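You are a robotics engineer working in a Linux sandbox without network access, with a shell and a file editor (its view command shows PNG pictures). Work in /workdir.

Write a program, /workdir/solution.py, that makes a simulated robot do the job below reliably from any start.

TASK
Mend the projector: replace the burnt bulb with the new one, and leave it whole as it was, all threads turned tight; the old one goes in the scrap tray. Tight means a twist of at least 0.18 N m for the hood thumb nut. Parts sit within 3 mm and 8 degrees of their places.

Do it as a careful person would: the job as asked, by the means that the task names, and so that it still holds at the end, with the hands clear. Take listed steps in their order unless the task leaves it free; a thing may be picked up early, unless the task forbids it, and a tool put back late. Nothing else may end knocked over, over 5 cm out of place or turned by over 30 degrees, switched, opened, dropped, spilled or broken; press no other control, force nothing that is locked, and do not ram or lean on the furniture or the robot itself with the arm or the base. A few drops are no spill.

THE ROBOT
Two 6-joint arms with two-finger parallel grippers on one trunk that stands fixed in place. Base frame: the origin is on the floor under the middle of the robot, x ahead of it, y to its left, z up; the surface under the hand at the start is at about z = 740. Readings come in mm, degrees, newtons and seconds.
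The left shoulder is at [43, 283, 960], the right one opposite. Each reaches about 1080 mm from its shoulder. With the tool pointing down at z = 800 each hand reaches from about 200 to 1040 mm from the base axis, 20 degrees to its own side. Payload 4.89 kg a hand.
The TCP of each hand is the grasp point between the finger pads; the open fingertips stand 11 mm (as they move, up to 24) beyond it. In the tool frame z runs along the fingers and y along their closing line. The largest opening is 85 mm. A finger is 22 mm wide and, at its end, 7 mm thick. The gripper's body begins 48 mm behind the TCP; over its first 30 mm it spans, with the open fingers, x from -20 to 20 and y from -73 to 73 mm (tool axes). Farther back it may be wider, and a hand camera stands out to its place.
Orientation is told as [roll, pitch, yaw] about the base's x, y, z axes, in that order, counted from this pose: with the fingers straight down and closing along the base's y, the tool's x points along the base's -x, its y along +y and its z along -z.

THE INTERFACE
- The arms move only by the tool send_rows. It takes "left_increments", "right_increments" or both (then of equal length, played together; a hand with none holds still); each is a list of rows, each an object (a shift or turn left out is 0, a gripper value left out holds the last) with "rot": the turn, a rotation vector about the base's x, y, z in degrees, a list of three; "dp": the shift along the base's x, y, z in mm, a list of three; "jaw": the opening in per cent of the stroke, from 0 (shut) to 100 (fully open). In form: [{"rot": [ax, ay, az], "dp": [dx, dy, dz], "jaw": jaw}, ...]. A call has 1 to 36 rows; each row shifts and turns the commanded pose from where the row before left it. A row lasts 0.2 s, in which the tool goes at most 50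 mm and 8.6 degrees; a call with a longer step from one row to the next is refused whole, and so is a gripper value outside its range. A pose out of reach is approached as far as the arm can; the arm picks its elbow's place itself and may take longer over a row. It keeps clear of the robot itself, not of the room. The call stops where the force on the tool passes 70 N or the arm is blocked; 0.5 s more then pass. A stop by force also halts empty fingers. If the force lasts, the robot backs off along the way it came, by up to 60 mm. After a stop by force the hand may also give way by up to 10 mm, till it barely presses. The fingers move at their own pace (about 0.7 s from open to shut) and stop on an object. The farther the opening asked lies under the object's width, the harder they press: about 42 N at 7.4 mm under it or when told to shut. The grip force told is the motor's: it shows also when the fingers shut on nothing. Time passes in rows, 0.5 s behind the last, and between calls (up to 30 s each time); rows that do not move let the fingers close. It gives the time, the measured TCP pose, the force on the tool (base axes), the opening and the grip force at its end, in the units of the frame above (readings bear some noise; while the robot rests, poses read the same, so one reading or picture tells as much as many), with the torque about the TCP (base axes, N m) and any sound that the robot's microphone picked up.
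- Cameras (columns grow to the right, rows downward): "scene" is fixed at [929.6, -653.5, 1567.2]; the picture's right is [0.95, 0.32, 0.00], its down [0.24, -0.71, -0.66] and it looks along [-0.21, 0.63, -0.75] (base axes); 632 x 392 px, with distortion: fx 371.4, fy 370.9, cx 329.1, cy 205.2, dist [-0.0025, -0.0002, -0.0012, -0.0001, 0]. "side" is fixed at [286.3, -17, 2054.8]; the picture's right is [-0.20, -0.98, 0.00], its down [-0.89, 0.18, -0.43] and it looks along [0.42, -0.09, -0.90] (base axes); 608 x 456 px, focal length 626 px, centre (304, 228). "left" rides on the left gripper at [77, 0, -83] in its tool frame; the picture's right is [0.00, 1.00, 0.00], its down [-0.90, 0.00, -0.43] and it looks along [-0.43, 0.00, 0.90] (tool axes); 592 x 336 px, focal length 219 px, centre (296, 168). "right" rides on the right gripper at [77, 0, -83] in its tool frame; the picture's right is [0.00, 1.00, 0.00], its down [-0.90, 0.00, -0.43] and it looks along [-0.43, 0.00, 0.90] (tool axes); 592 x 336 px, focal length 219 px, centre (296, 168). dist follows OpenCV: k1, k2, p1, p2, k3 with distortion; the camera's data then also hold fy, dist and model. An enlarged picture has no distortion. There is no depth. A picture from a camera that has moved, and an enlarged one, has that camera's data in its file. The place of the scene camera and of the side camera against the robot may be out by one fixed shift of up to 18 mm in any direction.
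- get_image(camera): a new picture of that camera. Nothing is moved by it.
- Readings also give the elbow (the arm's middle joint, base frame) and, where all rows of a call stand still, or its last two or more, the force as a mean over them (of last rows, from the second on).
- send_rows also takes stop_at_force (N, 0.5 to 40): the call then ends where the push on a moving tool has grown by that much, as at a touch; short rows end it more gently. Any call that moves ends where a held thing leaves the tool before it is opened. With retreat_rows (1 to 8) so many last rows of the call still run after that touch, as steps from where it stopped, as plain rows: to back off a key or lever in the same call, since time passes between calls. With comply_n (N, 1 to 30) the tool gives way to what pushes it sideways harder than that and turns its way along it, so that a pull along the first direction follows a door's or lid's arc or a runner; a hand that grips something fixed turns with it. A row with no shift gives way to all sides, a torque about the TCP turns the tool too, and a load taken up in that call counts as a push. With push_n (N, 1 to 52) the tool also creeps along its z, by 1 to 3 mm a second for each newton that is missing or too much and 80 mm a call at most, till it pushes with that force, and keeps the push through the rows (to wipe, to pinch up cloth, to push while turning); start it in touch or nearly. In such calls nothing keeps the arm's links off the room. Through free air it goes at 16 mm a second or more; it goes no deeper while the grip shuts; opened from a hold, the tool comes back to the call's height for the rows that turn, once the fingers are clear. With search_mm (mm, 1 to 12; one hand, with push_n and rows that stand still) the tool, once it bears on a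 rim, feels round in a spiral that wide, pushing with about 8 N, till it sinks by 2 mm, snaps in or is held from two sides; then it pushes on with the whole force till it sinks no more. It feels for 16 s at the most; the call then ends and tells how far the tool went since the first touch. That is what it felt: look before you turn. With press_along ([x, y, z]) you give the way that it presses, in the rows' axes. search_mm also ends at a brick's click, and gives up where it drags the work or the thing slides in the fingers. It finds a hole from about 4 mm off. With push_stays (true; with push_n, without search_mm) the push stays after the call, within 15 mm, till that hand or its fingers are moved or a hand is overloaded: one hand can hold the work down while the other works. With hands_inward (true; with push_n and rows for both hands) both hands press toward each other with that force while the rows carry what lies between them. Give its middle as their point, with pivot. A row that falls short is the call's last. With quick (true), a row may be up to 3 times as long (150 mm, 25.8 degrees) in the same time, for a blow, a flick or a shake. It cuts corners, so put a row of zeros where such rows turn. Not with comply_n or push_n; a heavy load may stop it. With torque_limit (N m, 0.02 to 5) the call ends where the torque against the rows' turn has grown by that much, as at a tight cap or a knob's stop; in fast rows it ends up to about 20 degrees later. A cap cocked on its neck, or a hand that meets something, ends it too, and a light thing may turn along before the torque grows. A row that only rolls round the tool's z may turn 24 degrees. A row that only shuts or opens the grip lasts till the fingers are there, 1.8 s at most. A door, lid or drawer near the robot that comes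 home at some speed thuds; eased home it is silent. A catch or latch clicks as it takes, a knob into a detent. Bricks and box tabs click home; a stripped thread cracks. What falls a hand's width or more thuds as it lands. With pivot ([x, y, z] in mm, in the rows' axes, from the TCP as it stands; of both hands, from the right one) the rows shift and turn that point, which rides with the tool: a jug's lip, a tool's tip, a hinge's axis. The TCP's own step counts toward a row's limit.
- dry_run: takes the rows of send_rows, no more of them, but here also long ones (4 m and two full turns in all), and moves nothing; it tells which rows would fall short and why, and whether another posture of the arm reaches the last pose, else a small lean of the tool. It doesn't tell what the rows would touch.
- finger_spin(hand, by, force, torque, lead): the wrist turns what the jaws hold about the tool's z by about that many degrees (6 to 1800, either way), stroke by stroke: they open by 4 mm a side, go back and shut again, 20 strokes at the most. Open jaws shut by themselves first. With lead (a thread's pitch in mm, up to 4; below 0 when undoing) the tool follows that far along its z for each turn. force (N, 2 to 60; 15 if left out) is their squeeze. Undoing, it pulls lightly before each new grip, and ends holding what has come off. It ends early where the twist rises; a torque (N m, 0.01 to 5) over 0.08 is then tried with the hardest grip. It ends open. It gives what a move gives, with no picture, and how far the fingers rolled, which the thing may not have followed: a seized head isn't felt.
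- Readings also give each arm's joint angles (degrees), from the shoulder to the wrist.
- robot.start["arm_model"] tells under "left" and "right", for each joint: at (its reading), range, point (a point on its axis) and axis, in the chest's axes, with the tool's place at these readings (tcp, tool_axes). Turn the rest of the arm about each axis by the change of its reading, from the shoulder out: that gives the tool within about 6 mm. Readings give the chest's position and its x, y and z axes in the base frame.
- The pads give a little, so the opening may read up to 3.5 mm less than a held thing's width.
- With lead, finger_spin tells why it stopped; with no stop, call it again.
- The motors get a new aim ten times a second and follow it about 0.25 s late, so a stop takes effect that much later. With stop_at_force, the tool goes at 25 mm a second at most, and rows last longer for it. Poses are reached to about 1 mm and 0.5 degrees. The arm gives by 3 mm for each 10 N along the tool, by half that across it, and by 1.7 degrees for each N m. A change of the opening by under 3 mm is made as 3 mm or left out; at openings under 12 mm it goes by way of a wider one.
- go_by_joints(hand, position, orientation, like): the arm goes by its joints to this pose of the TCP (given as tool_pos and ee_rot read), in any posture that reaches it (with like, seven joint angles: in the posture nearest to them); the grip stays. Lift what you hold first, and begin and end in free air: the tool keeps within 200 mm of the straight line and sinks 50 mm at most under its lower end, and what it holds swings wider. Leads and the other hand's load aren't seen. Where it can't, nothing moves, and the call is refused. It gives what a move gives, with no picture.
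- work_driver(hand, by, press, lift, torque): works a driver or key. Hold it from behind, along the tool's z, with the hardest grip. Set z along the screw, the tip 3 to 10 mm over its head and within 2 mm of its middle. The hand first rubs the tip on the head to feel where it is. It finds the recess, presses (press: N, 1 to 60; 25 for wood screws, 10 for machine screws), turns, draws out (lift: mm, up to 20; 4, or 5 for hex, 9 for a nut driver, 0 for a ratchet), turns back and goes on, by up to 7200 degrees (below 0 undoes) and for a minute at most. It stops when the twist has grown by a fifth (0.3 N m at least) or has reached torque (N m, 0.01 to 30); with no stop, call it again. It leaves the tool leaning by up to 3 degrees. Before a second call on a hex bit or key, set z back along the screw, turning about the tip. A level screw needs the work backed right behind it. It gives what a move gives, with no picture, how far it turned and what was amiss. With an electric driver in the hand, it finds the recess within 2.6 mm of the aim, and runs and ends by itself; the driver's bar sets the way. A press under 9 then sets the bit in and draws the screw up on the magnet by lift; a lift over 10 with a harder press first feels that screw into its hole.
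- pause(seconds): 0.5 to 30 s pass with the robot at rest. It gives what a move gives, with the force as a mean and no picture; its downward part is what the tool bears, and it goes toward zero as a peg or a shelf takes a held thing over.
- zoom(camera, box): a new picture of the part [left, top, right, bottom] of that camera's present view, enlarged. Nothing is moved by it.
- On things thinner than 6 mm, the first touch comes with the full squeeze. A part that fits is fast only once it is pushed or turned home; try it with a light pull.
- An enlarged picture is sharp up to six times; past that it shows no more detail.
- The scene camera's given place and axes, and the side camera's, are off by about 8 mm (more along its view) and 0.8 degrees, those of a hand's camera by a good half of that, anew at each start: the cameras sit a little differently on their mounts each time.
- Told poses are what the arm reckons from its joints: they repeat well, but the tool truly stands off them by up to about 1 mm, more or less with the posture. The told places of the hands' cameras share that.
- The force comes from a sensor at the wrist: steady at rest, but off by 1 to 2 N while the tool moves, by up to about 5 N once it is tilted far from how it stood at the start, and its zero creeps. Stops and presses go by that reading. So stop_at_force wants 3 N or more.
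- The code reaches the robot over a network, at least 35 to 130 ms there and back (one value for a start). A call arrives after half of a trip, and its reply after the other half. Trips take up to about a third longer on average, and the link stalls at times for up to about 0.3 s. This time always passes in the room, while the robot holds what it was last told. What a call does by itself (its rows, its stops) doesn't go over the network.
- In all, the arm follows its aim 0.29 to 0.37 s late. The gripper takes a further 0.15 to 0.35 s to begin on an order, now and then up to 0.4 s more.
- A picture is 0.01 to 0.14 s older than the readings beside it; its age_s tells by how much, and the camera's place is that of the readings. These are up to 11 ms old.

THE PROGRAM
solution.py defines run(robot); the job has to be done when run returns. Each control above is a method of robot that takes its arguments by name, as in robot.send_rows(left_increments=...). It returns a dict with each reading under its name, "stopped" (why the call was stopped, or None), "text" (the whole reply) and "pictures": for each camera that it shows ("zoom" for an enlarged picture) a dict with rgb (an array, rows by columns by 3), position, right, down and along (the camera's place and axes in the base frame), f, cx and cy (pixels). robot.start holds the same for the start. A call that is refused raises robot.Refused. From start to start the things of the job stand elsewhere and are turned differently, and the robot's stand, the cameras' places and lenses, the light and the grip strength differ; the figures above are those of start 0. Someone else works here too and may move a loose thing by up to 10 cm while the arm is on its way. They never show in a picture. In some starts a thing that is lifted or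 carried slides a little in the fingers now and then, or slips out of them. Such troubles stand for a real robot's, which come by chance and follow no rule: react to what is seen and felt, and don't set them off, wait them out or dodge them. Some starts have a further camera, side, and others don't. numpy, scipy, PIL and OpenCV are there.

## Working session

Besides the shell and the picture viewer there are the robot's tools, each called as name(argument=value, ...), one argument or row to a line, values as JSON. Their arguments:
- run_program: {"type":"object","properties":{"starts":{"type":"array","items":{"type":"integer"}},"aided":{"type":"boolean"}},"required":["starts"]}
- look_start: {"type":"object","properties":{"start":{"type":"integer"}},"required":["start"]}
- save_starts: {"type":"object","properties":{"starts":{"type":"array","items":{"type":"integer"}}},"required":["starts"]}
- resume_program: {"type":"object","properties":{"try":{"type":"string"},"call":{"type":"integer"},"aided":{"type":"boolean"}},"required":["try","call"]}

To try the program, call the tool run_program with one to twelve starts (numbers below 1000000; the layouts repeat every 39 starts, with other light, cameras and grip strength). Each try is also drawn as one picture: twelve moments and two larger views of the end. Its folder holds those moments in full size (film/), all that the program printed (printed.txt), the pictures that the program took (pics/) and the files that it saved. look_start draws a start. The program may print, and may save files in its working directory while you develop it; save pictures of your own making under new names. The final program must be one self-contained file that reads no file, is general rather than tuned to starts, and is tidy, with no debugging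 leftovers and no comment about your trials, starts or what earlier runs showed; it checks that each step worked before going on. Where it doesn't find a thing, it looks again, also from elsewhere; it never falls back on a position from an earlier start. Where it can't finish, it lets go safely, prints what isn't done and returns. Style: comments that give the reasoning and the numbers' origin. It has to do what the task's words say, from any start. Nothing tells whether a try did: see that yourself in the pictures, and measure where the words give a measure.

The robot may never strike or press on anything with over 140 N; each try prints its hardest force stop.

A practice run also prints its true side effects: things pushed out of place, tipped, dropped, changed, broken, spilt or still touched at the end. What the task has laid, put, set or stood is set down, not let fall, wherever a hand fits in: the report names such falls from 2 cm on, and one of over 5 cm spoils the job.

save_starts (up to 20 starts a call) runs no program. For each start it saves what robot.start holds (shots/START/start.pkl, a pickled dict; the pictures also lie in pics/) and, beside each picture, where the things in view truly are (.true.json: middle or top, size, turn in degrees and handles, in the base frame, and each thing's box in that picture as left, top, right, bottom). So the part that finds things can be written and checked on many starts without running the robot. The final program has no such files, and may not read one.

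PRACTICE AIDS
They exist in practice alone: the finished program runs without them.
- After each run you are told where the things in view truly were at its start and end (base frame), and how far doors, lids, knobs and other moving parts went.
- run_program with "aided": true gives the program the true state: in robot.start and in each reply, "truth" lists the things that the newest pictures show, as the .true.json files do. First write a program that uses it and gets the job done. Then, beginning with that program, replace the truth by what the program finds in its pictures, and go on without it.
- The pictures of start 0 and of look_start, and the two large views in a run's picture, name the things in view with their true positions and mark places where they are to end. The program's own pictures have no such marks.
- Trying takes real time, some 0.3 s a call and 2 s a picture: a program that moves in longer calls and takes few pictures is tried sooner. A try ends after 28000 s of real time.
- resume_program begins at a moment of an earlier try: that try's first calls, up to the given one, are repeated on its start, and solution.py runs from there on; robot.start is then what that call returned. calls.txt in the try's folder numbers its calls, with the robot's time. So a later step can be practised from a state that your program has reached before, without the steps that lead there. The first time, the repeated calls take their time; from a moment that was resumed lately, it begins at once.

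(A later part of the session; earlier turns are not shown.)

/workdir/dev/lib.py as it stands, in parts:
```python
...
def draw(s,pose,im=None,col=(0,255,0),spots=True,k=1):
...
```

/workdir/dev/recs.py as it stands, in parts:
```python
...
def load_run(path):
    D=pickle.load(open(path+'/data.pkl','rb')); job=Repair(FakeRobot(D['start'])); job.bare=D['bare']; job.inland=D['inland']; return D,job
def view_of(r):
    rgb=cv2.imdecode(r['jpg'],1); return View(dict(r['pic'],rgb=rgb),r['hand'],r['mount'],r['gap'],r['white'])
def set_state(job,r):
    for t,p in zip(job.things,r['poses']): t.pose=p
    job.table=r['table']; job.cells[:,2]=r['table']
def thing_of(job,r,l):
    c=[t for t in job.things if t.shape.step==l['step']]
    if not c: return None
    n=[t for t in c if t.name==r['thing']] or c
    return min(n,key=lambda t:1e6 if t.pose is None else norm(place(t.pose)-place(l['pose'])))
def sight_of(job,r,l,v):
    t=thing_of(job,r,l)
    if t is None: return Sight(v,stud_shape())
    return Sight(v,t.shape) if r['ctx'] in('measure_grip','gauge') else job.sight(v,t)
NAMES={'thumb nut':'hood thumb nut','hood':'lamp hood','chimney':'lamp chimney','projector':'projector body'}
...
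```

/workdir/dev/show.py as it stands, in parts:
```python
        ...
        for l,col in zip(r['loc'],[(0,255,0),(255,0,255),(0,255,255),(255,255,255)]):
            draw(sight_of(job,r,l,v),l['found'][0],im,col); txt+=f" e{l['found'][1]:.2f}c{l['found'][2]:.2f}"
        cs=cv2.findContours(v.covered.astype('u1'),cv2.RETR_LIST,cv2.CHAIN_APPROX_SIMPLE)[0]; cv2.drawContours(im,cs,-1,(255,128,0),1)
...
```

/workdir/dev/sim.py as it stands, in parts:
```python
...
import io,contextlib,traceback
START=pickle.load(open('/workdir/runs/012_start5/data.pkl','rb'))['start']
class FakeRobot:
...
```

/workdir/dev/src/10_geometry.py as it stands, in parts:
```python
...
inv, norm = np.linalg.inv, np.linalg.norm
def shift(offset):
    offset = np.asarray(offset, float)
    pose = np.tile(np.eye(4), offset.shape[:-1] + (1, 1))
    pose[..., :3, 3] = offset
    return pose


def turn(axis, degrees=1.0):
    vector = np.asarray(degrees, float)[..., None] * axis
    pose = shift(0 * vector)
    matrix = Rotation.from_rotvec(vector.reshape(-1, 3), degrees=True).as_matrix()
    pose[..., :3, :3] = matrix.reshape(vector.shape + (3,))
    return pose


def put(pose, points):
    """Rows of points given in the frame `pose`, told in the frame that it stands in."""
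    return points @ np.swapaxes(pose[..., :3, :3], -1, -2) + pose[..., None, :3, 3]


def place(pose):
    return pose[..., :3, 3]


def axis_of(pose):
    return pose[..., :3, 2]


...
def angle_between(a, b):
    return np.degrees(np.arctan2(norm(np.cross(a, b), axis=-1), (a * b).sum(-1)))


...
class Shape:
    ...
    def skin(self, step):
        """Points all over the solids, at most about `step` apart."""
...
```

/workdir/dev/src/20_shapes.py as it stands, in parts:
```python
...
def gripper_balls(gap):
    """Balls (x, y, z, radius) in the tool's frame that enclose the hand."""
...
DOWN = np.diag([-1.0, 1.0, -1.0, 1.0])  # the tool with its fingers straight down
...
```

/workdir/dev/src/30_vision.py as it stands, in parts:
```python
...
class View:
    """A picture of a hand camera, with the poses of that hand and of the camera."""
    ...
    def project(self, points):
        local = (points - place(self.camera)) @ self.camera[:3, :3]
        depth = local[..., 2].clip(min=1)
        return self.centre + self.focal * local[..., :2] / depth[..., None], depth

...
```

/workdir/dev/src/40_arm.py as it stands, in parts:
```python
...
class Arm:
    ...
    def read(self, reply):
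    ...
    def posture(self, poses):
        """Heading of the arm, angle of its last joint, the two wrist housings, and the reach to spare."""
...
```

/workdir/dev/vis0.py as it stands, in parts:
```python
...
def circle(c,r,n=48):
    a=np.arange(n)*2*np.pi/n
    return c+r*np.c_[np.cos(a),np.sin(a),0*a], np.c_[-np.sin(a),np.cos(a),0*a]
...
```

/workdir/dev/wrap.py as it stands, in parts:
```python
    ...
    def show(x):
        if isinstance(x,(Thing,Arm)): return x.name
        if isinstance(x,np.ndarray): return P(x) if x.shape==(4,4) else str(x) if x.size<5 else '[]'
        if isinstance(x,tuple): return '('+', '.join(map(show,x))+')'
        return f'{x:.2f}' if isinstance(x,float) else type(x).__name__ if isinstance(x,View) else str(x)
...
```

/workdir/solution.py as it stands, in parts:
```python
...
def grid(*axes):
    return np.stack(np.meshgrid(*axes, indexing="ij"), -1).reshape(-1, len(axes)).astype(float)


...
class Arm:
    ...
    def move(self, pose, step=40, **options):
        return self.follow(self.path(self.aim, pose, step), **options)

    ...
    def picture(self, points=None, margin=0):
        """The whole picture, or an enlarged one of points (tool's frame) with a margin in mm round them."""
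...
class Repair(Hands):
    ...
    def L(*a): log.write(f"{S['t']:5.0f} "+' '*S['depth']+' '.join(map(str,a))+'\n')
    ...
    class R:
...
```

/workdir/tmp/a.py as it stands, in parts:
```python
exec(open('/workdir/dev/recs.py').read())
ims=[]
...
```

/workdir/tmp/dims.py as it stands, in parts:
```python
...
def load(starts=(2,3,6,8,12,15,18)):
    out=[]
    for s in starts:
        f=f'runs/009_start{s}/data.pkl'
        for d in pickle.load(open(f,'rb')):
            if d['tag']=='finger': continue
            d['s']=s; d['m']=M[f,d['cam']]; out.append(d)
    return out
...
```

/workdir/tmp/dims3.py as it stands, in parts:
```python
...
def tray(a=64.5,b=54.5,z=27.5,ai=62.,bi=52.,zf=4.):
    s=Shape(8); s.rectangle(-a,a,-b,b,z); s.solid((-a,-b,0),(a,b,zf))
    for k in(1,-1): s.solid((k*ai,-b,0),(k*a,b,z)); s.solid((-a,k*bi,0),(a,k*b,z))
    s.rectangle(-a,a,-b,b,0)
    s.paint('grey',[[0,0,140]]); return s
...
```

run_program(
  starts=[0,1,2,3,4,6,7,9,10,11,13,17],
  aided=true,
)

```text
start 0: the program ran to its end; ended at 1052 s after 519 calls; force stops 0; side effects: none; picture: runs/013_start0/film.png
truly, at the start (base frame, mm): lamp hood middle [830.0, 52.0, 830.0], turned -90.0 degrees; new bulb middle [671.0, -256.0, 752.0], turned -125.0 degrees; hood thumb nut middle [854.0, 106.0, 876.0], turned -90.0 degrees; hood thumb nut middle [806.0, -2.0, 876.0], turned -90.0 degrees; scrap tray top [950.0, -316.0, 744.0], turned -68.0 degrees
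truly, at the end (base frame, mm): lamp chimney middle [831.0, 52.0, 812.0], turned -90.0 degrees; lamp hood middle [830.0, 52.0, 830.0], turned -90.0 degrees; new bulb middle [830.0, 52.0, 806.0], turned -108.0 degrees; hood thumb nut middle [854.0, 106.0, 876.0], turned 22.0 degrees; hood thumb nut middle [806.0, -2.0, 876.0], turned 25.0 degrees; burnt bulb middle [952.0, -317.0, 757.0], turned -85.0 degrees; scrap tray top [950.0, -316.0, 744.0], turned -68.0 degrees
372:!the burnt bulb needs another grip. | 394:!the burnt bulb is not between the fingers. | 409:!the burnt bulb needs another grip. | 418:!the burnt bulb needs another grip. | 429:!the burnt bulb is not where it was. | 502:!the burnt bulb is not where it was. | 888:T 0.34 N m. | 1042:T 0.28 N m. | 1052:OK

start 1: the program ran to its end; ended at 982 s after 500 calls; force stops 0; side effects: none; picture: runs/013_start1/film.png
truly, at the start (base frame, mm): lamp hood middle [880.0, 202.0, 830.0], turned -90.0 degrees; new bulb middle [752.0, 101.0, 752.0], turned 153.0 degrees; hood thumb nut middle [904.0, 256.0, 876.0], turned -90.0 degrees; hood thumb nut middle [856.0, 148.0, 876.0], turned -90.0 degrees; scrap tray top [907.0, -106.0, 744.0], turned -83.0 degrees
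truly, at the end (base frame, mm): lamp hood middle [880.0, 202.0, 830.0], turned -90.0 degrees; new bulb middle [880.0, 202.0, 806.0], turned -75.0 degrees; hood thumb nut middle [904.0, 256.0, 876.0], turned 18.0 degrees; hood thumb nut middle [856.0, 148.0, 876.0], turned 13.0 degrees; burnt bulb middle [909.0, -106.0, 757.0], turned 97.0 degrees; scrap tray top [907.0, -106.0, 744.0], turned -83.0 degrees
417:!the burnt bulb is not where it was. | 795:T 0.32 N m. | 827:!the thumb nut slipped out of the fingers. | 972:T 0.33 N m. | 982:OK

start 2: the program ran to its end; ended at 992 s after 497 calls; force stops 0; side effects: none; picture: runs/013_start2/film.png
truly, at the start (base frame, mm): lamp hood middle [830.0, 152.0, 830.0], turned -90.0 degrees; new bulb middle [670.0, 15.0, 752.0], turned 66.0 degrees; hood thumb nut middle [854.0, 206.0, 876.0], turned -90.0 degrees; hood thumb nut middle [806.0, 98.0, 876.0], turned -90.0 degrees; scrap tray top [858.0, -272.0, 744.0], turned -61.0 degrees; scrap tray middle [858.0, -272.0, 754.0], turned -61.0 degrees
truly, at the end (base frame, mm): lamp chimney middle [830.0, 152.0, 812.0], turned -91.0 degrees; lamp hood middle [830.0, 152.0, 830.0], turned -90.0 degrees; new bulb middle [830.0, 152.0, 806.0], turned 135.0 degrees; hood thumb nut middle [854.0, 206.0, 876.0], turned 16.0 degrees; hood thumb nut middle [806.0, 98.0, 876.0], turned 10.0 degrees; burnt bulb middle [862.0, -272.0, 756.0], turned -91.0 degrees; scrap tray top [858.0, -272.0, 744.0], turned -61.0 degrees
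457:!the new bulb is not where it was. | 837:T 0.30 N m. | 982:T 0.29 N m. | 992:OK

start 3: the program ran to its end; ended at 1080 s after 528 calls; force stops 0; side effects: none; picture: runs/013_start3/film.png
truly, at the start (base frame, mm): lamp hood middle [830.0, 252.0, 830.0], turned -90.0 degrees; new bulb middle [784.0, -122.0, 752.0], turned -83.0 degrees; hood thumb nut middle [854.0, 306.0, 876.0], turned -90.0 degrees; hood thumb nut middle [806.0, 198.0, 876.0], turned -90.0 degrees; scrap tray top [954.0, -152.0, 744.0], turned -92.0 degrees
truly, at the end (base frame, mm): lamp chimney middle [830.0, 252.0, 812.0], turned -90.0 degrees; lamp hood middle [830.0, 252.0, 830.0], turned -90.0 degrees; new bulb middle [830.0, 252.0, 806.0], turned -90.0 degrees; hood thumb nut middle [854.0, 306.0, 876.0], turned 18.0 degrees; hood thumb nut middle [806.0, 198.0, 876.0], turned 13.0 degrees; burnt bulb middle [955.0, -151.0, 757.0], turned -77.0 degrees; scrap tray top [954.0, -152.0, 744.0], turned -92.0 degrees
383:!the burnt bulb needs another grip. | 391:!the burnt bulb needs another grip. | 455:!the burnt bulb is not where it was. | 921:T 0.32 N m. | 1070:T 0.32 N m. | 1080:OK

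start 4: the program ran to its end; ended at 974 s after 491 calls; force stops 0; side effects: none; picture: runs/013_start4/film.png
truly, at the start (base frame, mm): lamp hood middle [880.0, 202.0, 830.0], turned -90.0 degrees; new bulb middle [710.0, -35.0, 752.0], turned -171.0 degrees; hood thumb nut middle [904.0, 256.0, 876.0], turned -90.0 degrees; hood thumb nut middle [856.0, 148.0, 876.0], turned -90.0 degrees; scrap tray top [913.0, -178.0, 744.0], turned 10.0 degrees; projector body middle [880.0, 140.0, 809.0], turned -90.0 degrees
truly, at the end (base frame, mm): lamp hood middle [880.0, 202.0, 830.0], turned -90.0 degrees; new bulb middle [880.0, 202.0, 806.0], turned -76.0 degrees; hood thumb nut middle [904.0, 256.0, 876.0], turned 19.0 degrees; hood thumb nut middle [856.0, 148.0, 876.0], turned 8.0 degrees; burnt bulb middle [918.0, -177.0, 756.0], turned -80.0 degrees; scrap tray top [913.0, -178.0, 744.0], turned 10.0 degrees
484:!the new bulb is not where it was. | 818:T 0.37 N m. | 964:T 0.28 N m. | 974:OK

start 6: the program ran to its end; ended at 569 s after 293 calls; force stops 0; side effects: none; picture: runs/013_start6/film.png
truly, at the start (base frame, mm): lamp hood middle [780.0, 252.0, 830.0], turned -90.0 degrees; new bulb middle [712.0, -53.0, 752.0], turned -95.0 degrees; hood thumb nut middle [804.0, 306.0, 876.0], turned -90.0 degrees; hood thumb nut middle [756.0, 198.0, 876.0], turned -90.0 degrees; scrap tray top [846.0, -167.0, 744.0], turned -56.0 degrees
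truly, at the end (base frame, mm): lamp chimney middle [590.0, 70.0, 780.0], turned -124.0 degrees; lamp hood middle [551.0, 410.0, 797.0], turned -76.0 degrees; new bulb middle [712.0, -53.0, 752.0], turned -95.0 degrees; hood thumb nut middle [801.0, 431.0, 749.0], turned -117.0 degrees; hood thumb nut middle [621.0, 200.0, 749.0], turned -133.0 degrees; burnt bulb middle [840.0, -143.0, 757.0], turned -88.0 degrees; scrap tray top [836.0, -144.0, 744.0], turned -58.0 degrees
435:!the burnt bulb is not where it was. | 516:!the new bulb is not between the fingers. | 525:!the new bulb is not between the fingers. | 534:!the new bulb is not between the fingers. | 544:!the new bulb is not between the fingers. | 553:!the new bulb is not between the fingers. | 562:!the new bulb is not between the fingers. | 569:Not done, not in its final place: new bulb, chimney, hood, thumb nut, thumb nut.

start 7: the program ran to its end; ended at 948 s after 533 calls; force stops 0; side effects: none; picture: runs/013_start7/film.png
truly, at the start (base frame, mm): lamp hood middle [730.0, 202.0, 830.0], turned -90.0 degrees; new bulb middle [534.0, -56.0, 752.0], turned 100.0 degrees; hood thumb nut middle [754.0, 256.0, 876.0], turned -90.0 degrees; hood thumb nut middle [706.0, 148.0, 876.0], turned -90.0 degrees; scrap tray top [728.0, -233.0, 744.0], turned -126.0 degrees; projector body middle [730.0, 140.0, 809.0], turned -90.0 degrees; scrap tray middle [728.0, -233.0, 754.0], turned -126.0 degrees; leaflet middle [965.0, 205.0, 873.0], turned -80.0 degrees
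truly, at the end (base frame, mm): lamp hood middle [731.0, 202.0, 830.0], turned -90.0 degrees; new bulb middle [730.0, 202.0, 806.0], turned -106.0 degrees; hood thumb nut middle [804.0, 261.0, 749.0], turned 78.0 degrees; hood thumb nut middle [706.0, 148.0, 876.0], turned 25.0 degrees; burnt bulb middle [729.0, -234.0, 756.0], turned -124.0 degrees; scrap tray top [728.0, -233.0, 744.0], turned -126.0 degrees
175:!the thumb nut slipped out of the fingers. | 539:!the new bulb does not sit right. | 592:!the new bulb does not sit right. | 864:T 0.28 N m. | 931:!the fingers did not close on the thumb nut. | 939:!a stud was not made out. | 939:!a stud was not made out. | 939:!a stud was not made out. | 939:!a stud was not made out. | 939:!a stud was not made out. | 948:Not done, not in its final place: thumb nut.

start 9: the program ran to its end; ended at 1058 s after 524 calls; force stops 0; side effects: none; picture: runs/013_start9/film.png
truly, at the start (base frame, mm): lamp hood middle [880.0, 152.0, 830.0], turned -90.0 degrees; new bulb middle [910.0, -94.0, 752.0], turned -162.0 degrees; hood thumb nut middle [904.0, 206.0, 876.0], turned -90.0 degrees; hood thumb nut middle [856.0, 98.0, 876.0], turned -90.0 degrees; scrap tray top [877.0, -252.0, 744.0], turned -84.0 degrees; projector body middle [880.0, 90.0, 809.0], turned -90.0 degrees
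truly, at the end (base frame, mm): lamp hood middle [880.0, 152.0, 830.0], turned -90.0 degrees; new bulb middle [880.0, 152.0, 806.0], turned -33.0 degrees; hood thumb nut middle [904.0, 206.0, 876.0], turned 16.0 degrees; hood thumb nut middle [856.0, 98.0, 876.0], turned 8.0 degrees; burnt bulb middle [878.0, -253.0, 756.0], turned -83.0 degrees; scrap tray top [877.0, -252.0, 744.0], turned -84.0 degrees
464:!the tray needs another grip. | 489:!the burnt bulb is not where it was. | 904:T 0.33 N m. | 1048:T 0.37 N m. | 1058:OK

start 10: the program ran to its end; ended at 921 s after 436 calls; force stops 0; side effects: none; picture: runs/013_start10/film.png
truly, at the start (base frame, mm): lamp hood middle [730.0, 52.0, 830.0], turned -90.0 degrees; new bulb middle [624.0, -194.0, 752.0], turned -84.0 degrees; hood thumb nut middle [754.0, 106.0, 876.0], turned -90.0 degrees; hood thumb nut middle [706.0, -2.0, 876.0], turned -90.0 degrees; scrap tray top [894.0, -256.0, 744.0], turned -106.0 degrees; projector body middle [730.0, -10.0, 809.0], turned -90.0 degrees
truly, at the end (base frame, mm): lamp chimney middle [490.0, -110.0, 780.0], turned -141.0 degrees; lamp hood middle [500.0, 210.0, 797.0], turned -101.0 degrees; new bulb middle [624.0, -194.0, 752.0], turned -84.0 degrees; hood thumb nut middle [751.0, 231.0, 749.0], turned -125.0 degrees; hood thumb nut middle [569.0, 0.0, 749.0], turned -132.0 degrees; burnt bulb middle [462.0, 24.0, 753.0], turned -120.0 degrees; scrap tray top [894.0, -256.0, 744.0], turned -106.0 degrees
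t bulb is not where it was. | 514:!the burnt bulb is not where it was. | 535:!the burnt bulb is not where it was. | 552:!the burnt bulb is not where it was. | 572:!the burnt bulb is not where it was. | 593:!the burnt bulb is not where it was. | 613:!the burnt bulb is not where it was. | 633:!the burnt bulb is not where it was. | 653:!the burnt bulb is not where it was. | 674:!the burnt bulb is not where it was. | 726:!the burnt bulb is not where it was. | 751:!the burnt bulb is not where it was. | 770:!the burnt bulb is not where it was. | 795:!the burnt bulb is not where it was. | 815:!the burnt bulb is not where it was. | 835:!the burnt bulb is not where it was. | 858:!the burnt bulb is not where it was. | 878:!the burnt bulb is not where it was. | 901:!the burnt bulb is not where it was. | 921:Not done, not in its final place: burnt bulb, new bulb, chimney, hood, thumb nut, thumb nut.

start 11: the program ran to its end; ended at 464 s after 197 calls; force stops 0; side effects: none; picture: runs/013_start11/film.png
truly, at the start (base frame, mm): lamp hood middle [780.0, 52.0, 830.0], turned -90.0 degrees; new bulb middle [895.0, -237.0, 752.0], turned 11.0 degrees; hood thumb nut middle [804.0, 106.0, 876.0], turned -90.0 degrees; hood thumb nut middle [756.0, -2.0, 876.0], turned -90.0 degrees; scrap tray top [772.0, -370.0, 744.0], turned -68.0 degrees; scrap tray middle [772.0, -370.0, 754.0], turned -68.0 degrees; projector body middle [780.0, -10.0, 809.0], turned -90.0 degrees
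truly, at the end (base frame, mm): lamp hood middle [780.0, 52.0, 831.0], turned -91.0 degrees; new bulb middle [895.0, -237.0, 752.0], turned 11.0 degrees; hood thumb nut middle [800.0, 230.0, 749.0], turned -117.0 degrees; hood thumb nut middle [620.0, 0.0, 749.0], turned -130.0 degrees; scrap tray top [772.0, -370.0, 744.0], turned -68.0 degrees
333:!the hood slipped out of the fingers. | 393:!the hood is not where it was. | 448:!no hand can get at the hood. | 448:!no hand can get at the hood. | 448:!no hand can get at the hood. | 448:!no hand can get at the hood. | 448:!no hand can get at the hood. | 448:!no hand can get at the hood. | 464:Not done, not in its final place: burnt bulb, new bulb, chimney, hood, thumb nut, thumb nut.

start 13: the program ran to its end; ended at 1103 s after 474 calls; force stops 0; side effects: none; picture: runs/013_start13/film.png
truly, at the start (base frame, mm): lamp hood middle [780.0, 102.0, 830.0], turned -90.0 degrees; new bulb middle [891.0, -164.0, 752.0], turned -140.0 degrees; hood thumb nut middle [804.0, 156.0, 876.0], turned -90.0 degrees; hood thumb nut middle [756.0, 48.0, 876.0], turned -90.0 degrees; scrap tray top [681.0, -226.0, 744.0], turned -34.0 degrees; scrap tray middle [681.0, -226.0, 754.0], turned -34.0 degrees; projector body middle [780.0, 40.0, 809.0], turned -90.0 degrees
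truly, at the end (base frame, mm): lamp chimney middle [560.0, -60.0, 780.0], turned -134.0 degrees; lamp hood middle [569.0, 290.0, 797.0], turned -90.0 degrees; new bulb middle [891.0, -164.0, 752.0], turned -140.0 degrees; hood thumb nut middle [801.0, 280.0, 749.0], turned -122.0 degrees; hood thumb nut middle [629.0, 60.0, 749.0], turned -131.0 degrees; burnt bulb middle [491.0, 107.0, 753.0], turned -110.0 degrees; scrap tray top [681.0, -226.0, 744.0], turned -34.0 degrees
lb is not where it was. | 556:!the burnt bulb is not where it was. | 582:!the burnt bulb is not where it was. | 605:!the burnt bulb is not where it was. | 630:!the burnt bulb is not where it was. | 651:!the burnt bulb is not where it was. | 672:!the burnt bulb is not where it was. | 704:!the burnt bulb is not where it was. | 725:!the burnt bulb is not where it was. | 748:!the burnt bulb is not where it was. | 782:!the burnt bulb is not where it was. | 837:!the burnt bulb is not where it was. | 872:!the burnt bulb is not where it was. | 926:!the burnt bulb is not where it was. | 953:!the burnt bulb is not where it was. | 982:!the burnt bulb is not where it was. | 1002:!the burnt bulb is not where it was. | 1058:!the burnt bulb is not where it was. | 1093:!the burnt bulb is not where it was. | 1103:Not done, not in its final place: burnt bulb, new bulb, chimney, hood, thumb nut, thumb nut.

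start 17: the program ran to its end; ended at 1216 s after 630 calls; force stops 0; side effects: none; picture: runs/013_start17/film.png
truly, at the start (base frame, mm): lamp hood middle [880.0, 102.0, 830.0], turned -90.0 degrees; new bulb middle [757.0, -63.0, 752.0], turned -27.0 degrees; hood thumb nut middle [904.0, 156.0, 876.0], turned -90.0 degrees; hood thumb nut middle [856.0, 48.0, 876.0], turned -90.0 degrees; scrap tray top [868.0, -330.0, 744.0], turned -89.0 degrees; scrap tray middle [868.0, -330.0, 754.0], turned -89.0 degrees
truly, at the end (base frame, mm): lamp hood middle [880.0, 103.0, 830.0], turned -90.0 degrees; new bulb middle [879.0, 102.0, 806.0], turned -135.0 degrees; hood thumb nut middle [903.0, 156.0, 876.0], turned 13.0 degrees; hood thumb nut middle [856.0, 48.0, 876.0], turned 19.0 degrees; burnt bulb middle [867.0, -331.0, 756.0], turned -89.0 degrees; scrap tray top [868.0, -330.0, 744.0], turned -89.0 degrees
444:!the tray needs another grip. | 461:!the burnt bulb is not where it was. | 502:!the burnt bulb came down on something. | 518:!the burnt bulb is not where it was. | 563:!the burnt bulb came down on something. | 579:!the burnt bulb is not where it was. | 764:!the new bulb does not sit right. | 1059:T 0.33 N m. | 1206:T 0.34 N m. | 1216:OK
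```

```bash
cd /workdir && cat > dev/show2.py <<'EOF'
"""show2.py run:no run:no ...   (run like 013_0)"""
exec(open('/workdir/dev/recs.py').read())
ims=[]; cache={}
for a in sys.argv[1:]:
    run,no=a.split(':'); path='/workdir/runs/'+run.replace('_','_start')
    if path not in cache: cache[path]=load_run(path)
    D,job=cache[path]
    for r in D['rec']:
        if r['no']!=int(no): continue
        v=view_of(r); set_state(job,r); im=np.ascontiguousarray(cv2.imdecode(r['jpg'],1)[...,::-1])
        txt=f"{a} {r['ctx']} {r['thing']}"
        for l,col in zip(r['loc'],[(0,255,0),(255,0,255),(0,255,255),(255,255,255)]):
            draw(sight_of(job,r,l,v),l['found'][0],im,col); txt+=f" e{l['found'][1]:.2f}c{l['found'][2]:.2f}"
        cv2.putText(im,txt,(4,14),0,.5,(0,0,0),3); cv2.putText(im,txt,(4,14),0,.5,(255,255,255),1); ims.append(im)
sheet(ims)
EOF
cat >> dev/recs.py <<'EOF'
def sheet(ims,n=None,size=(510,290)):
    ims=[cv2.resize(im,size,interpolation=cv2.INTER_AREA) for im in ims]; n=n or (len(ims) if len(ims)<=3 else 2 if len(ims)==4 else 3)
    while len(ims)%n: ims.append(0*ims[0])
    cv2.imwrite('/workdir/tmp/show.png',np.vstack([np.hstack(ims[i:i+n]) for i in range(0,len(ims),n)]))
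EOF
for s in 0 1 3 6 9 10 13 17; do echo "== $s"; grep -v '^ *[0-9]* *\. ' runs/013_start$s/log.txt | grep -m1 -B3 Setback | sed 's/  */ /g' | grep -v '> ' | cut -c1-140; done
```

```text
== 0
 372 < inspect burnt bulb True [843.3 56.3 777.5] tilt25 b-170 err [-1. 1.7 2.2] truetilt 0 cpu3.8
## 372 Setback: the burnt bulb needs another grip.
== 1
 417 < inspect burnt bulb False [666. 23.7 739.3] tilt0 b-33 err [44. 32.7 20.3] truetilt 90 cpu0.2
## 417 Setback: the burnt bulb is not where it was.
== 3
 383 < inspect burnt bulb True [862.4 262.6 771.9] tilt30 b-162 err [16.3 5.2 -4.6] truetilt 0 cpu3.5
## 383 Setback: the burnt bulb needs another grip.
== 6
 435 < inspect burnt bulb False [500.1 182.3 729.2] tilt11 b-34 err [21.4 -5.3 9.6] truetilt 90 cpu3.5
## 435 Setback: the burnt bulb is not where it was.
== 9
 464 < inspect scrap tray True [ 878.7 -253.6 739.3] tilt0 b-84 err [ 1.7 -1.6 -1.7] truetilt 0 cpu0.4
 464 < plan burnt bulb None [ 888.7 -252. 824. ] tilt28 b179 err [ -8.4 0.2 -10.1] truetilt 60 cpu0.0
## 464 Setback: the tray needs another grip.
== 10
 418 < inspect burnt bulb False [470.9 27.6 739.8] tilt0 b-45 err [ 8.9 3.6 20.8] truetilt 90 cpu0.2
## 418 Setback: the burnt bulb is not where it was.
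== 13
 442 < inspect burnt bulb False [491.1 106.4 730.5] tilt17 b-23 err [ 9.5 -4.6 9.9] truetilt 90 cpu3.3
## 442 Setback: the burnt bulb is not where it was.
== 17
 444 < inspect scrap tray True [ 869.2 -330.8 739.8] tilt0 b91 err [ 1.2 -0.8 -1.2] truetilt 0 cpu0.5
 444 < plan burnt bulb None [ 878.4 -331.2 815.7] tilt27 b-180 err [ -6.1 0.7 -19. ] truetilt 59 cpu0.0
## 444 Setback: the tray needs another grip.
```

```bash
cd /workdir && dev/lg 013_start1 380 418 | cut -c1-130; dev/lg 013_start0 372 372 | cut -c1-130;  dev/lg 013_start10 395 418 | grep -v '>' | cut -c1-130; dev/lg 013_start9 450 464 | grep -v '>' | cut -c1-130
```

```text
 384 locate 204 [6. 1.4 9. 0. 0. 0.] -> [0.8 0.2 -1.2 0. 0. 0.] e0.93 c0.85
 384 locate 204 [9. 1.4 12. 1. 20. 1.] -> [-3.5 1.7 0.7 0.4 -46. 0.2] e1.00 c1.00
 384 < measure_grip burnt bulb None [879.7 202.1 796.2] tilt0 b0 err [-0.3 0.1 0.2] truetilt 0
 384 > set_down left [650. 30. 739.3] tilt0 b-33
 391 locate 208 [6. 1.4 9. 0. 0. 0.] -> [0. 0. -0.1 0. 0. 0.] e0.85 c0.94
 391 locate 208 [9. 1.4 12. 1. 20. 1.] -> [-2.1 -0.3 5.9 0. -36.9 0.] e1.00 c0.99
 391 < measure_grip burnt bulb None [676.6 21. 761.7] tilt37 b162 err [7.2 -2.5 -4.2] truetilt 0
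 402 locate 214 [15. 15. 0. 0. 0. 0.] -> [16. -6.3 0. 0. 0. 0.] e1.00 c0.84
 402 < inspect burnt bulb True [666. 23.7 739.3] tilt0 b-33 err [3. -2.3 20.3] truetilt 90
 402 > scrap burnt bulb
 402 <plan burnt bulb right grip60 -> [940.9 -102.7 755.8] tilt90 b-172
 402 > take right burnt bulb [14.9 -4. 44.9] tilt120 b165
 417 locate 220 [15. 15. 0. 0. 0. 0.] -> [-15. 9.2 0. 0. 0. 0.] e0.08 c0.08
 417 < inspect burnt bulb False [666. 23.7 739.3] tilt0 b-33 err [44. 32.7 20.3] truetilt 90
## 417 Setback: the burnt bulb is not where it was.
 417 > seek burnt bulb
 372 locate 195 [15. 15. 0. 0. 0. 0.] -> [2.2 0.5 0. 0. 0. 0.] e0.56 c0.79
 372 locate 195 [15. 15. 8. 12. 12. 0.] -> [-1.2 1.8 2.4 -0.1 -25.3 0.] e1.00 c0.91
 372 < inspect burnt bulb True [843.3 56.3 777.5] tilt25 b-170 err [-1. 1.7 2.2] truetilt 0 cpu3.8
## 372 Setback: the burnt bulb needs another grip.
 372 > scrap burnt bulb
 372 < plan burnt bulb None [843.3 56.3 777.5] tilt25 b-170 err [-1. 1.7 2.2] truetilt 0
 372 > set_aside burnt bulb
 372 <plan burnt bulb left grip0 -> [560. 20. 739.9] tilt0 b21
 372 > take left burnt bulb [0. 0. 59.9] tilt180 b135
 403 < inspect burnt bulb True [470.9 27.6 739.8] tilt0 b-45 err [8.9 3.6 20.8] truetilt 90
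 418 < inspect burnt bulb False [470.9 27.6 739.8] tilt0 b-45 err [8.9 3.6 20.8] truetilt 90
## 418 Setback: the burnt bulb is not where it was.
 454 < inspect burnt bulb True [700.4 -20.2 739.3] tilt0 b-35 err [0.4 -0.2 -0.7] truetilt 0
 458 < measure_grip burnt bulb None [680.3 3.9 767.4] tilt32 b-49 err [-9. 10.4 2.3] truetilt 0
 464 < inspect scrap tray True [878.7 -253.6 739.3] tilt0 b-84 err [1.7 -1.6 -1.7] truetilt 0
 464 < plan burnt bulb None [888.7 -252. 824.] tilt28 b179 err [-8.4 0.2 -10.1] truetilt 60
## 464 Setback: the tray needs another grip.
 464 < plan burnt bulb None [888.7 -252. 824.] tilt28 b179 err [-8.4 0.2 -10.1] truetilt 60
```

```bash
cd /workdir && cat >> dev/recs.py <<'EOF'
def truth_of(r,th,near):
    c=[t for t in r['truth'] if t['name']==NAMES.get(th.name,th.name) and 'centre' in t]
    return min(c,key=lambda t:norm(t['centre']-near)) if c else None
EOF
cat > tmp/slide.py <<'EOF'
exec(open('/workdir/dev/recs.py').read())
np.set_printoptions(precision=1)
for p in sorted(glob.glob(f'runs/{sys.argv[1]}_*')):
    D,job=load_run(p); last=None; n=0
    for r in D['rec']:
        if not r['loc'] or r['ctx']=='gauge': continue
        set_state(job,r); l=r['loc'][0]; th=thing_of(job,r,l)
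        if th is None or th not in job.parts: continue
        t=truth_of(r,th,place(l['pose']@th.middle))
        if t is None: continue
        inh=put(inv(r['hand']),np.array([t['centre']]))[0]
        if r['ctx']=='measure_grip' and last is not None and last[0]==th.name:
            d=inh-last[1]; n+=1
            if norm(d)>2.6 and not (th.name=='thumb nut' and last[2]=='inspect' and r['hand'][2,3]>880 and norm(d)<4): print(p[5:],r['no'],th.name,'true slide in hand',d,'tilt believed',round(angle_between(axis_of(l['pose']),Z)),'true',t['tilt'],'gap',r['gap'])
        last=(th.name,inh,r['ctx'])
EOF
python3 tmp/slide.py '01[23]'
```

```text
013_start0 164 hood true slide in hand [-0.1 -0.2  5.5] tilt believed 0 true 0 gap 36.0
013_start0 390 hood true slide in hand [-0.3  0.2  4.4] tilt believed 0 true 0 gap 36.0
013_start3 404 hood true slide in hand [-0.1  0.2  4.9] tilt believed 0 true 0 gap 36.0
013_start4 231 burnt bulb true slide in hand [-2.3  0.3  1.5] tilt believed 90 true 90 gap 23.9
013_start4 367 hood true slide in hand [ 0.  -0.5  3. ] tilt believed 0 true 0 gap 36.1
013_start7 228 burnt bulb true slide in hand [-1.4  0.8  2.6] tilt believed 90 true 90 gap 24.0
013_start7 386 chimney true slide in hand [-0.4 -0.   3.7] tilt believed 0 true 0 gap 42.0
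```

```bash
cd /workdir && dev/lg 013_start11 318 448 a | cut -c1-150 | grep -v '> ' | head -44; dev/lg 013_start6 506 516 a | cut -c1-150
```

```text
 318 . 160 l 6 [780.9 52.4 975.7] [-0.1 0.1 0.3] F [0. 0.4 0.7] Tz -0.03 g 36.0 
 320 . 161 l 3 [780.8 52.4 975.7] [-0.1 0.1 0.3] F [-0.2 0.2 0.8] Tz -0.03 g 46.1 
 320 < inspect hood True [779.9 52. 771.8] tilt0 b-0 err [-0.1 0. -1.7] truetilt 0
 321 . 163 l 1 [779.9 52.1 976.] [-0.1 0.1 -0.2] F [0.1 0.4 0.5] Tz 0.0 g 46.1 
 326 . 164 l 19 {'stop_at_force': 5} [780.3 52.3 892.1] [-0.1 0.1 -0.2] F [0.8 0.1 0.3] Tz -0.03 g 46.1 
 326 < inspect hood True [780.3 52.2 771.8] tilt0 b-0 err [0.3 0.2 -1.7] truetilt 0
 328 . 166 l 3 [780.3 52.3 892.1] [-0.1 0.1 -0.2] F [0.3 -0.5 0.3] Tz 0.01 g 36.0 
 330 . 167 l 26 {'stop_at_force': 15} [780.2 52.3 935.7] [-0.1 0. -0.2] F [0.4 0.1 0.] Tz -0.03 g 27.2 row 9 (left hand): the held thing left the tool
## 333 Setback: the hood slipped out of the fingers.
 335 . 169 l 5 [780. 52.6 1039.4] [-0.1 0.1 -0.2] F [0.1 0.1 0.2] Tz -0.01 g 27.2 
 337 . 170 l 3 [780.1 52.6 1039.4] [-0.1 0.1 -0.2] F [0.2 0.1 -0.1] Tz 0.0 g 84.8 
 337 < inspect hood False [846.1 4.3 785.8] tilt90 b-8 err [123. -56. -45.2] truetilt 0 cpu5.3
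 337 < inspect hood False [794. 68.4 817.8] tilt90 b-94 err [10. -41. -13.2] truetilt 0 cpu4.4
 337 < inspect hood False [780. 18. 770.8] tilt0 b9 err [0. -34. -2.7] truetilt 0 cpu16.6
 337 < spot hood None None true [([780.0, 52.0, 831.0], 0)] cpu28.8
 370 . 175 l 15 [780.2 52.6 1039.] [0. 0. 100.1] F [0.3 0.3 0.5] Tz 0.01 g 84.8 
 370 < inspect hood True [826.8 22.8 817.8] tilt90 b180 err [-10.7 -28.9 -13.2] truetilt 0 cpu4.6
 370 < spot hood None [826.8 22.8 817.8] tilt90 b180 err [-10.7 -28.9 -13.2] truetilt 0 cpu7.1
 379 . 178 l 3 [780. 52.4 1068.6] [0. 0. 100.1] F [0. 0.7 -0.4] Tz 0.0 g 84.8 
 383 . 179 l 17 [389.9 559.5 1068.1] [-0.2 -0.2 -0.1] F [0.4 0.2 1.2] Tz -0.01 g 84.8 
 389 . 180 r 30 [647.3 22.4 1069.9] [-0.1 45. 179.6] F [0.1 -0.8 -2.2] Tz 0.1 g 84.8 
 392 . 181 r 7 [647.5 22.8 888.6] [-0.1 45. 179.6] F [0.8 -0.6 -2.1] Tz 0.1 g 84.8 
 393 . 182 r 3 [647.5 22.8 888.5] [-0.1 45. 179.6] F [0.9 -0.8 -1.6] Tz 0.1 g 46.1 
 393 < inspect hood False [826.8 22.8 817.8] tilt90 b180 err [-10.7 -28.9 -13.2] truetilt 0 cpu5.3
## 393 Setback: the hood is not where it was.
 401 . 184 r 7 [647.9 22.6 1069.1] [-0.1 45. 179.6] F [-0.6 -1. -3.] Tz 0.1 g 46.1 
 408 . 185 r 30 [390.5 -558.9 1068.9] [0. 0. 0.] F [0.2 -0.4 -1.8] Tz 0.0 g 46.1 
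 412 . 186 l 17 [770. 21.9 1068.8] [0. -0.1 0.] F [-0.5 -0.1 0.] Tz -0.02 g 84.8 
 413 . 187 l 3 [769. 22.9 1039.] [0. -0.1 0.] F [-0.1 0.3 0.7] Tz 0.0 g 84.8 
 413 < inspect hood False [847.6 -0.8 785.8] tilt90 b-11 err [124. -64. -45.2] truetilt 0 cpu6.3
 413 < inspect hood False [846.6 -13.5 785.8] tilt90 b-16 err [122. -81. -45.2] truetilt 0 cpu5.6
 413 < inspect hood False [779. 18. 770.8] tilt0 b-0 err [-1. -34. -2.7] truetilt 0 cpu15.8
 413 < spot hood None None true [([780.0, 52.0, 831.0], 0)] cpu30.3
 448 . 192 l 15 [769.4 22.3 1038.4] [-0.2 0.1 99.8] F [0.2 0.5 0.4] Tz 0.0 g 84.8 
 448 < inspect hood False [829.5 -10. 817.8] tilt90 b-179 err [-8. -63. -13.2] truetilt 0 cpu4.9
 448 < inspect hood True [733.1 -9. 817.8] tilt90 b-0 err [10.6 -61.1 -13.2] truetilt 0 cpu2.5
 448 < spot hood None [733.1 -9. 817.8] tilt90 b-0 err [10.6 -61.1 -13.2] truetilt 0 cpu10.0
 448 < plan hood None [733.1 -9. 817.8] tilt90 b-0 err [10.6 -61.1 -13.2] truetilt 0
 448 < plan hood None [733.1 -9. 817.8] tilt90 b-0 err [10.6 -61.1 -13.2] truetilt 0
 448 < plan hood None [733.1 -9. 817.8] tilt90 b-0 err [10.6 -61.1 -13.2] truetilt 0
 448 < plan hood None [733.1 -9. 817.8] tilt90 b-0 err [10.6 -61.1 -13.2] truetilt 0
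 448 < plan hood None [733.1 -9. 817.8] tilt90 b-0 err [10.6 -61.1 -13.2] truetilt 0
 448 < plan hood None [733.1 -9. 817.8] tilt90 b-0 err [10.6 -61.1 -13.2] truetilt 0
 448 < plan hood None [733.1 -9. 817.8] tilt90 b-0 err [10.6 -61.1 -13.2] truetilt 0
 507 . 255 r 3 [744.9 -117.4 790.8] [0. 60.2 -62.2] F [0.7 -1.2 0.2] Tz 0.08 g 34.7 
 508 . 256 r 3 [744.9 -117.4 790.9] [0. 60.2 -62.2] F [0.6 -1.4 0.2] Tz 0.05 g 34.7 
 508 locate 257 [15. 15. 0. 0. 0. 20.] -> [-1.1 1.7 0. 0. 0. -0.2] e0.86 c0.86
 508 < inspect new bulb True [695.1 -21.1 751.9] tilt90 b-62 err [-1. 1.8 -0.1] truetilt 90
 510 . 258 r 1 [745.9 -115.9 790.9] [0. 60.2 -62.2] F [0.8 -1.3 0.1] Tz 0.09 g 34.7 
 512 . 259 r 14 {'stop_at_force': 5} [730.1 -86.8 772.4] [0.1 59.8 -62.1] F [0.5 -1.9 1.1] Tz 0.0 g 34.7 row 10 (right hand): FORCE
 514 . 260 r 3 [730. -87. 772.8] [0.2 60. -62.1] F [0.3 -1.7 0.4] Tz 0.0 g 34.7 
 516 . 261 r 5 [745.5 -116. 790.8] [0.1 60. -62.1] F [0.4 -1.1 -0.3] Tz 0.04 g 34.7 
## 516 Setback: the new bulb is not between the fingers.
 516 > mount new bulb
 516 < plan new bulb None [695.1 -21.1 751.9] tilt90 b-62 err [-1. 1.8 -0.1] truetilt 90
 516 > set_aside new bulb
 516 <plan new bulb right grip30 -> [660. -50. 739.4] tilt0 b22
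 516 > take right new bulb [-10.2 0. 57.6] tilt150 b0
```

```bash
cd /workdir && dev/lg 013_start6 435 570 a | grep -E 'FORCE|tray' | cut -c1-150; ls runs/013_start6/film | head -20; python3 dev/show2.py 013_6:257 013_11:171 013_11:174
```

```text
 478 > vantage right [843.8 -168.2 752.4] 130 [] scrap tray
 485 < inspect scrap tray True [848.2 -168.4 739.4] tilt0 b-56 err [2.2 -1.4 -1.6] truetilt 0
 496 . 249 r 13 {'stop_at_force': 3.5} [849.3 -168.6 770.6] [-0.1 0. 3.6] F [0.4 0.2 1.6] Tz 0.01 g 23.9 row 8 (right hand): FORCE
 500 < inspect scrap tray True [847.1 -165.3 739.4] tilt0 b-56 err [1.1 1.7 -1.6] truetilt 0
 512 . 259 r 14 {'stop_at_force': 5} [730.1 -86.8 772.4] [0.1 59.8 -62.1] F [0.5 -1.9 1.1] Tz 0.0 g 34.7 row 10 (right hand): FORCE
 522 . 265 r 14 {'stop_at_force': 5} [729.6 -86.2 772.3] [0.2 59.8 -61.5] F [0.2 -1.1 1.] Tz 0.04 g 34.7 row 10 (right hand): FORCE
 531 . 271 r 14 {'stop_at_force': 5} [730.1 -87.2 772.] [-0.2 59.5 -62.6] F [0. -1. 0.1] Tz 0.01 g 34.7 row 11 (right hand): FORCE
 541 . 277 r 14 {'stop_at_force': 5} [730.3 -86.9 772.4] [-0.2 59.8 -62.1] F [0.8 -1.4 0.6] Tz 0.06 g 34.7 row 10 (right hand): FORCE
 550 . 283 r 14 {'stop_at_force': 5} [729.6 -88. 772.4] [0.6 59.9 -61.5] F [0.3 -0.6 1.9] Tz 0.08 g 34.7 row 10 (right hand): FORCE
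 559 . 289 r 14 {'stop_at_force': 5} [729.7 -87.3 772.3] [-0.1 59.8 -62.2] F [0.6 -1.1 0.2] Tz 0.06 g 34.7 row 10 (right hand): FORCE
00_0s.png
01_25s.png
02_47s.png
03_82s.png
04_109s.png
05_139s.png
06_178s.png
07_222s.png
08_280s.png
09_388s.png
10_480s.png
11_569s.png
```

View /workdir/tmp/show.png

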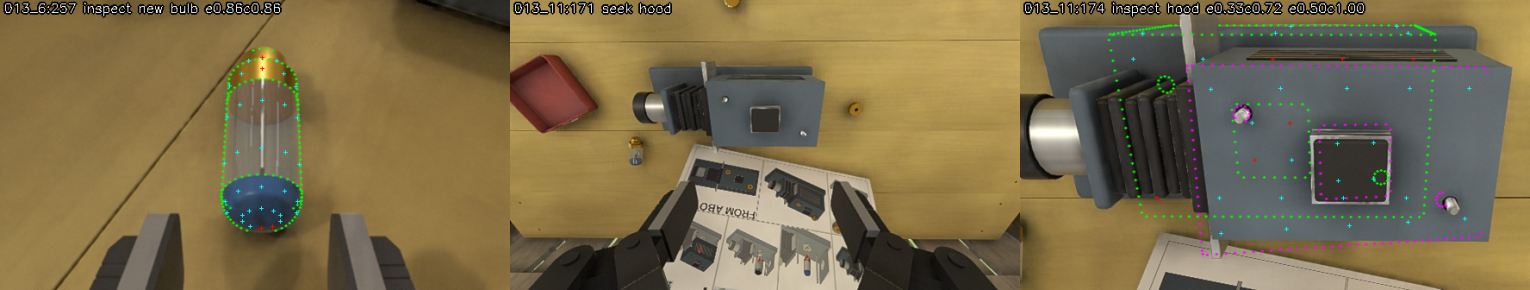

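```bash
cd /workdir && cat > tmp/a.py <<'EOF'
exec(open('/workdir/dev/recs.py').read())
D,job=load_run('runs/013_start6')
r=[r for r in D['rec'] if r['no']==257][0]; set_state(job,r)
H=shift((730.1,-86.8,772.4))@turn(Z,-62.1)@turn(Y,59.8)@DOWN
pts=put(inv(H)@job.tray.pose,job.tray.shape.skin(4)); b=gripper_balls(35)
d=norm(pts[:,None]-b[:,:3],axis=2)-b[:,3]; i,j=np.unravel_index(d.argmin(),d.shape); print(d.min(),pts[i],b[j]); print(pts[norm(pts[:,:2],axis=1).argsort()[:3]])
arm=job.arms[1]; print(arm.posture(H))
for t in job.things:
    q=put(inv(H)@t.pose,t.shape.skin(4)); d=norm(q[:,None]-b[:,:3],axis=2)-b[:,3]; print(t.name,d.min().round(1),q[d.min(1).argmin()])
for r in D['rec']:
    if r['no']>=250: print(r['no'],[(t['name'],t['centre']) for t in r['truth'] if 'centre' in t and t['name'] in('scrap tray','new bulb')])
EOF
python3 tmp/a.py; python3 - <<'EOF'
import cv2,numpy as np
a=cv2.imread('/workdir/runs/013_start6/film/10_480s.png'); b=cv2.imread('/workdir/runs/013_start6/film/09_388s.png'); print(a.shape); cv2.imwrite('/workdir/tmp/show.png',np.hstack([a,b]))
EOF
```

```text
15.125677500539332 [ -81.37   16.06 -125.82] [ -50.    0. -145.   25.]
[[-39.36   7.08 -53.63]
 [-39.36   7.08 -53.63]
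 [-39.28   8.57 -53.49]]
(np.float64(1.0767967846429478), np.float64(-44.85090159015512), array([[ 748.95, -273.13,  955.4 ],
       [ 751.34, -400.11,  955.4 ]]), array(121.49))
projector 99.1 [51.06 70.   99.14]
leaflet 215.6 [-26.34 262.89  20.42]
scrap tray 15.1 [ -81.37   16.06 -125.82]
burnt bulb 33.6 [-64.67  37.   -95.13]
new bulb 3.3 [ -7.54 -13.95  21.85]
chimney 160.1 [ 89.4  -46.69 159.4 ]
hood 418.8 [214.4  100.03 379.73]
thumb nut 268.2 [133.13  36.02 260.62]
thumb nut 476.5 [194.55 296.29 366.16]
252 [('new bulb', [712.0, -53.0, 752.0]), ('scrap tray', [846.0, -167.0, 754.0])]
253 [('new bulb', [712.0, -53.0, 752.0]), ('scrap tray', [846.0, -167.0, 754.0])]
257 [('new bulb', [712.0, -53.0, 752.0]), ('scrap tray', [846.0, -167.0, 754.0])]
263 [('new bulb', [712.0, -53.0, 752.0]), ('scrap tray', [844.0, -163.0, 754.0])]
269 [('new bulb', [712.0, -53.0, 752.0]), ('scrap tray', [843.0, -160.0, 754.0])]
275 [('new bulb', [712.0, -53.0, 752.0]), ('scrap tray', [841.0, -156.0, 754.0])]
281 [('new bulb', [712.0, -53.0, 752.0]), ('scrap tray', [839.0, -151.0, 754.0])]
287 [('new bulb', [712.0, -53.0, 752.0]), ('scrap tray', [838.0, -148.0, 754.0])]
(400, 640, 3)
```

View /workdir/tmp/show.png

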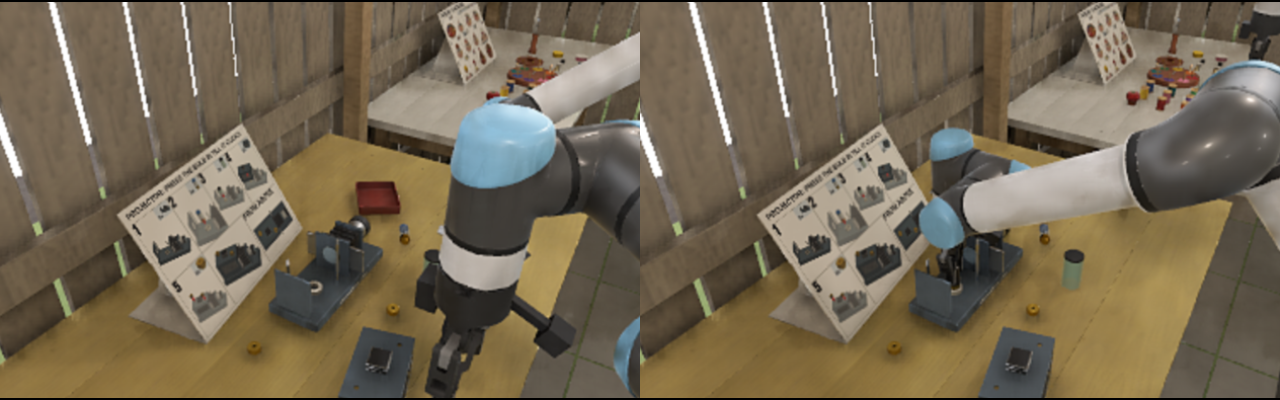

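```bash
cd /workdir && cat dev/src/[0-8]*.py > solution.py && cat >> solution.py <<'EOF'
def run(robot):
    import pickle
    j=Repair(robot); L,R=j.arms; out=[]
    L.move(shift((600,100,960))@DOWN)
    R.move(shift((600,-170,1080))@turn(Z,90)@turn(Y,-55)@DOWN)
    for yaw,gap in ((0,35),(90,35),(-90,85),(45,53)):
        L.move(shift((600,100,960))@turn(Z,yaw)@DOWN,gap=gap)
        pts=put(inv(R.pose)@L.pose,grid([0],[0],[30,-260]))
        out.append(dict(pic=R.picture(pts,10),hand=R.pose,mount=R.mount,other=L.pose,gap=L.gap))
    pickle.dump(out,open('hand.pkl','wb'))
EOF
```

```text
(no output)
```

run_program(
  starts=[2],
  aided=true,
)

```text
start 2: the program ran to its end; ended at 25 s after 10 calls; force stops 0; side effects: none; picture: runs/014_start2/film.png
truly, at the start (base frame, mm): lamp hood middle [830.0, 152.0, 830.0], turned -90.0 degrees; new bulb middle [670.0, 15.0, 752.0], turned 66.0 degrees; hood thumb nut middle [854.0, 206.0, 876.0], turned -90.0 degrees; hood thumb nut middle [806.0, 98.0, 876.0], turned -90.0 degrees; scrap tray top [858.0, -272.0, 744.0], turned -61.0 degrees; scrap tray middle [858.0, -272.0, 754.0], turned -61.0 degrees
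truly, at the end (base frame, mm): lamp hood middle [830.0, 152.0, 830.0], turned -90.0 degrees; new bulb middle [670.0, 15.0, 752.0], turned 66.0 degrees; hood thumb nut middle [854.0, 206.0, 876.0], turned -90.0 degrees; hood thumb nut middle [806.0, 98.0, 876.0], turned -90.0 degrees; scrap tray top [858.0, -272.0, 744.0], turned -61.0 degrees; projector body middle [830.0, 90.0, 809.0], turned -90.0 degrees; scrap tray middle [858.0, -272.0, 754.0], turned -61.0 degrees
```

```bash
cd /workdir && cat > tmp/hand.py <<'EOF'
exec(open('/workdir/dev/recs.py').read())
ims=[]
for d in pickle.load(open('runs/014_start2/hand.pkl','rb')):
    m=d['mount']@shift((2.1,2.2,-5.2))@turn(np.array([0,-.7,-.2]))
    v=View(d['pic'],d['hand'],m,85,np.ones(3)); k=2.5
    im=cv2.resize((255*(d['pic']['rgb'][...,::-1]/255)**.6).astype('u1'),None,fx=k,fy=k,interpolation=cv2.INTER_CUBIC)
    b=gripper_balls(d['gap']); u,z=v.project(put(d['other'],b[:,:3]))
    for a,r in zip(u,b[:,3]*v.focal/z): cv2.circle(im,tuple(((a+.5)*k).astype(int).tolist()),int(r*k),(0,255,0),1)
    c=int(v.project(put(d['other'],np.array([[0,0,-100.]])))[0][0,0]*k); ims.append(im[:,max(0,c-300):c+300])
cv2.imwrite('tmp/show.png',np.hstack(ims[:3]))
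EOF
python3 tmp/hand.py
```

```text
(no output)
```

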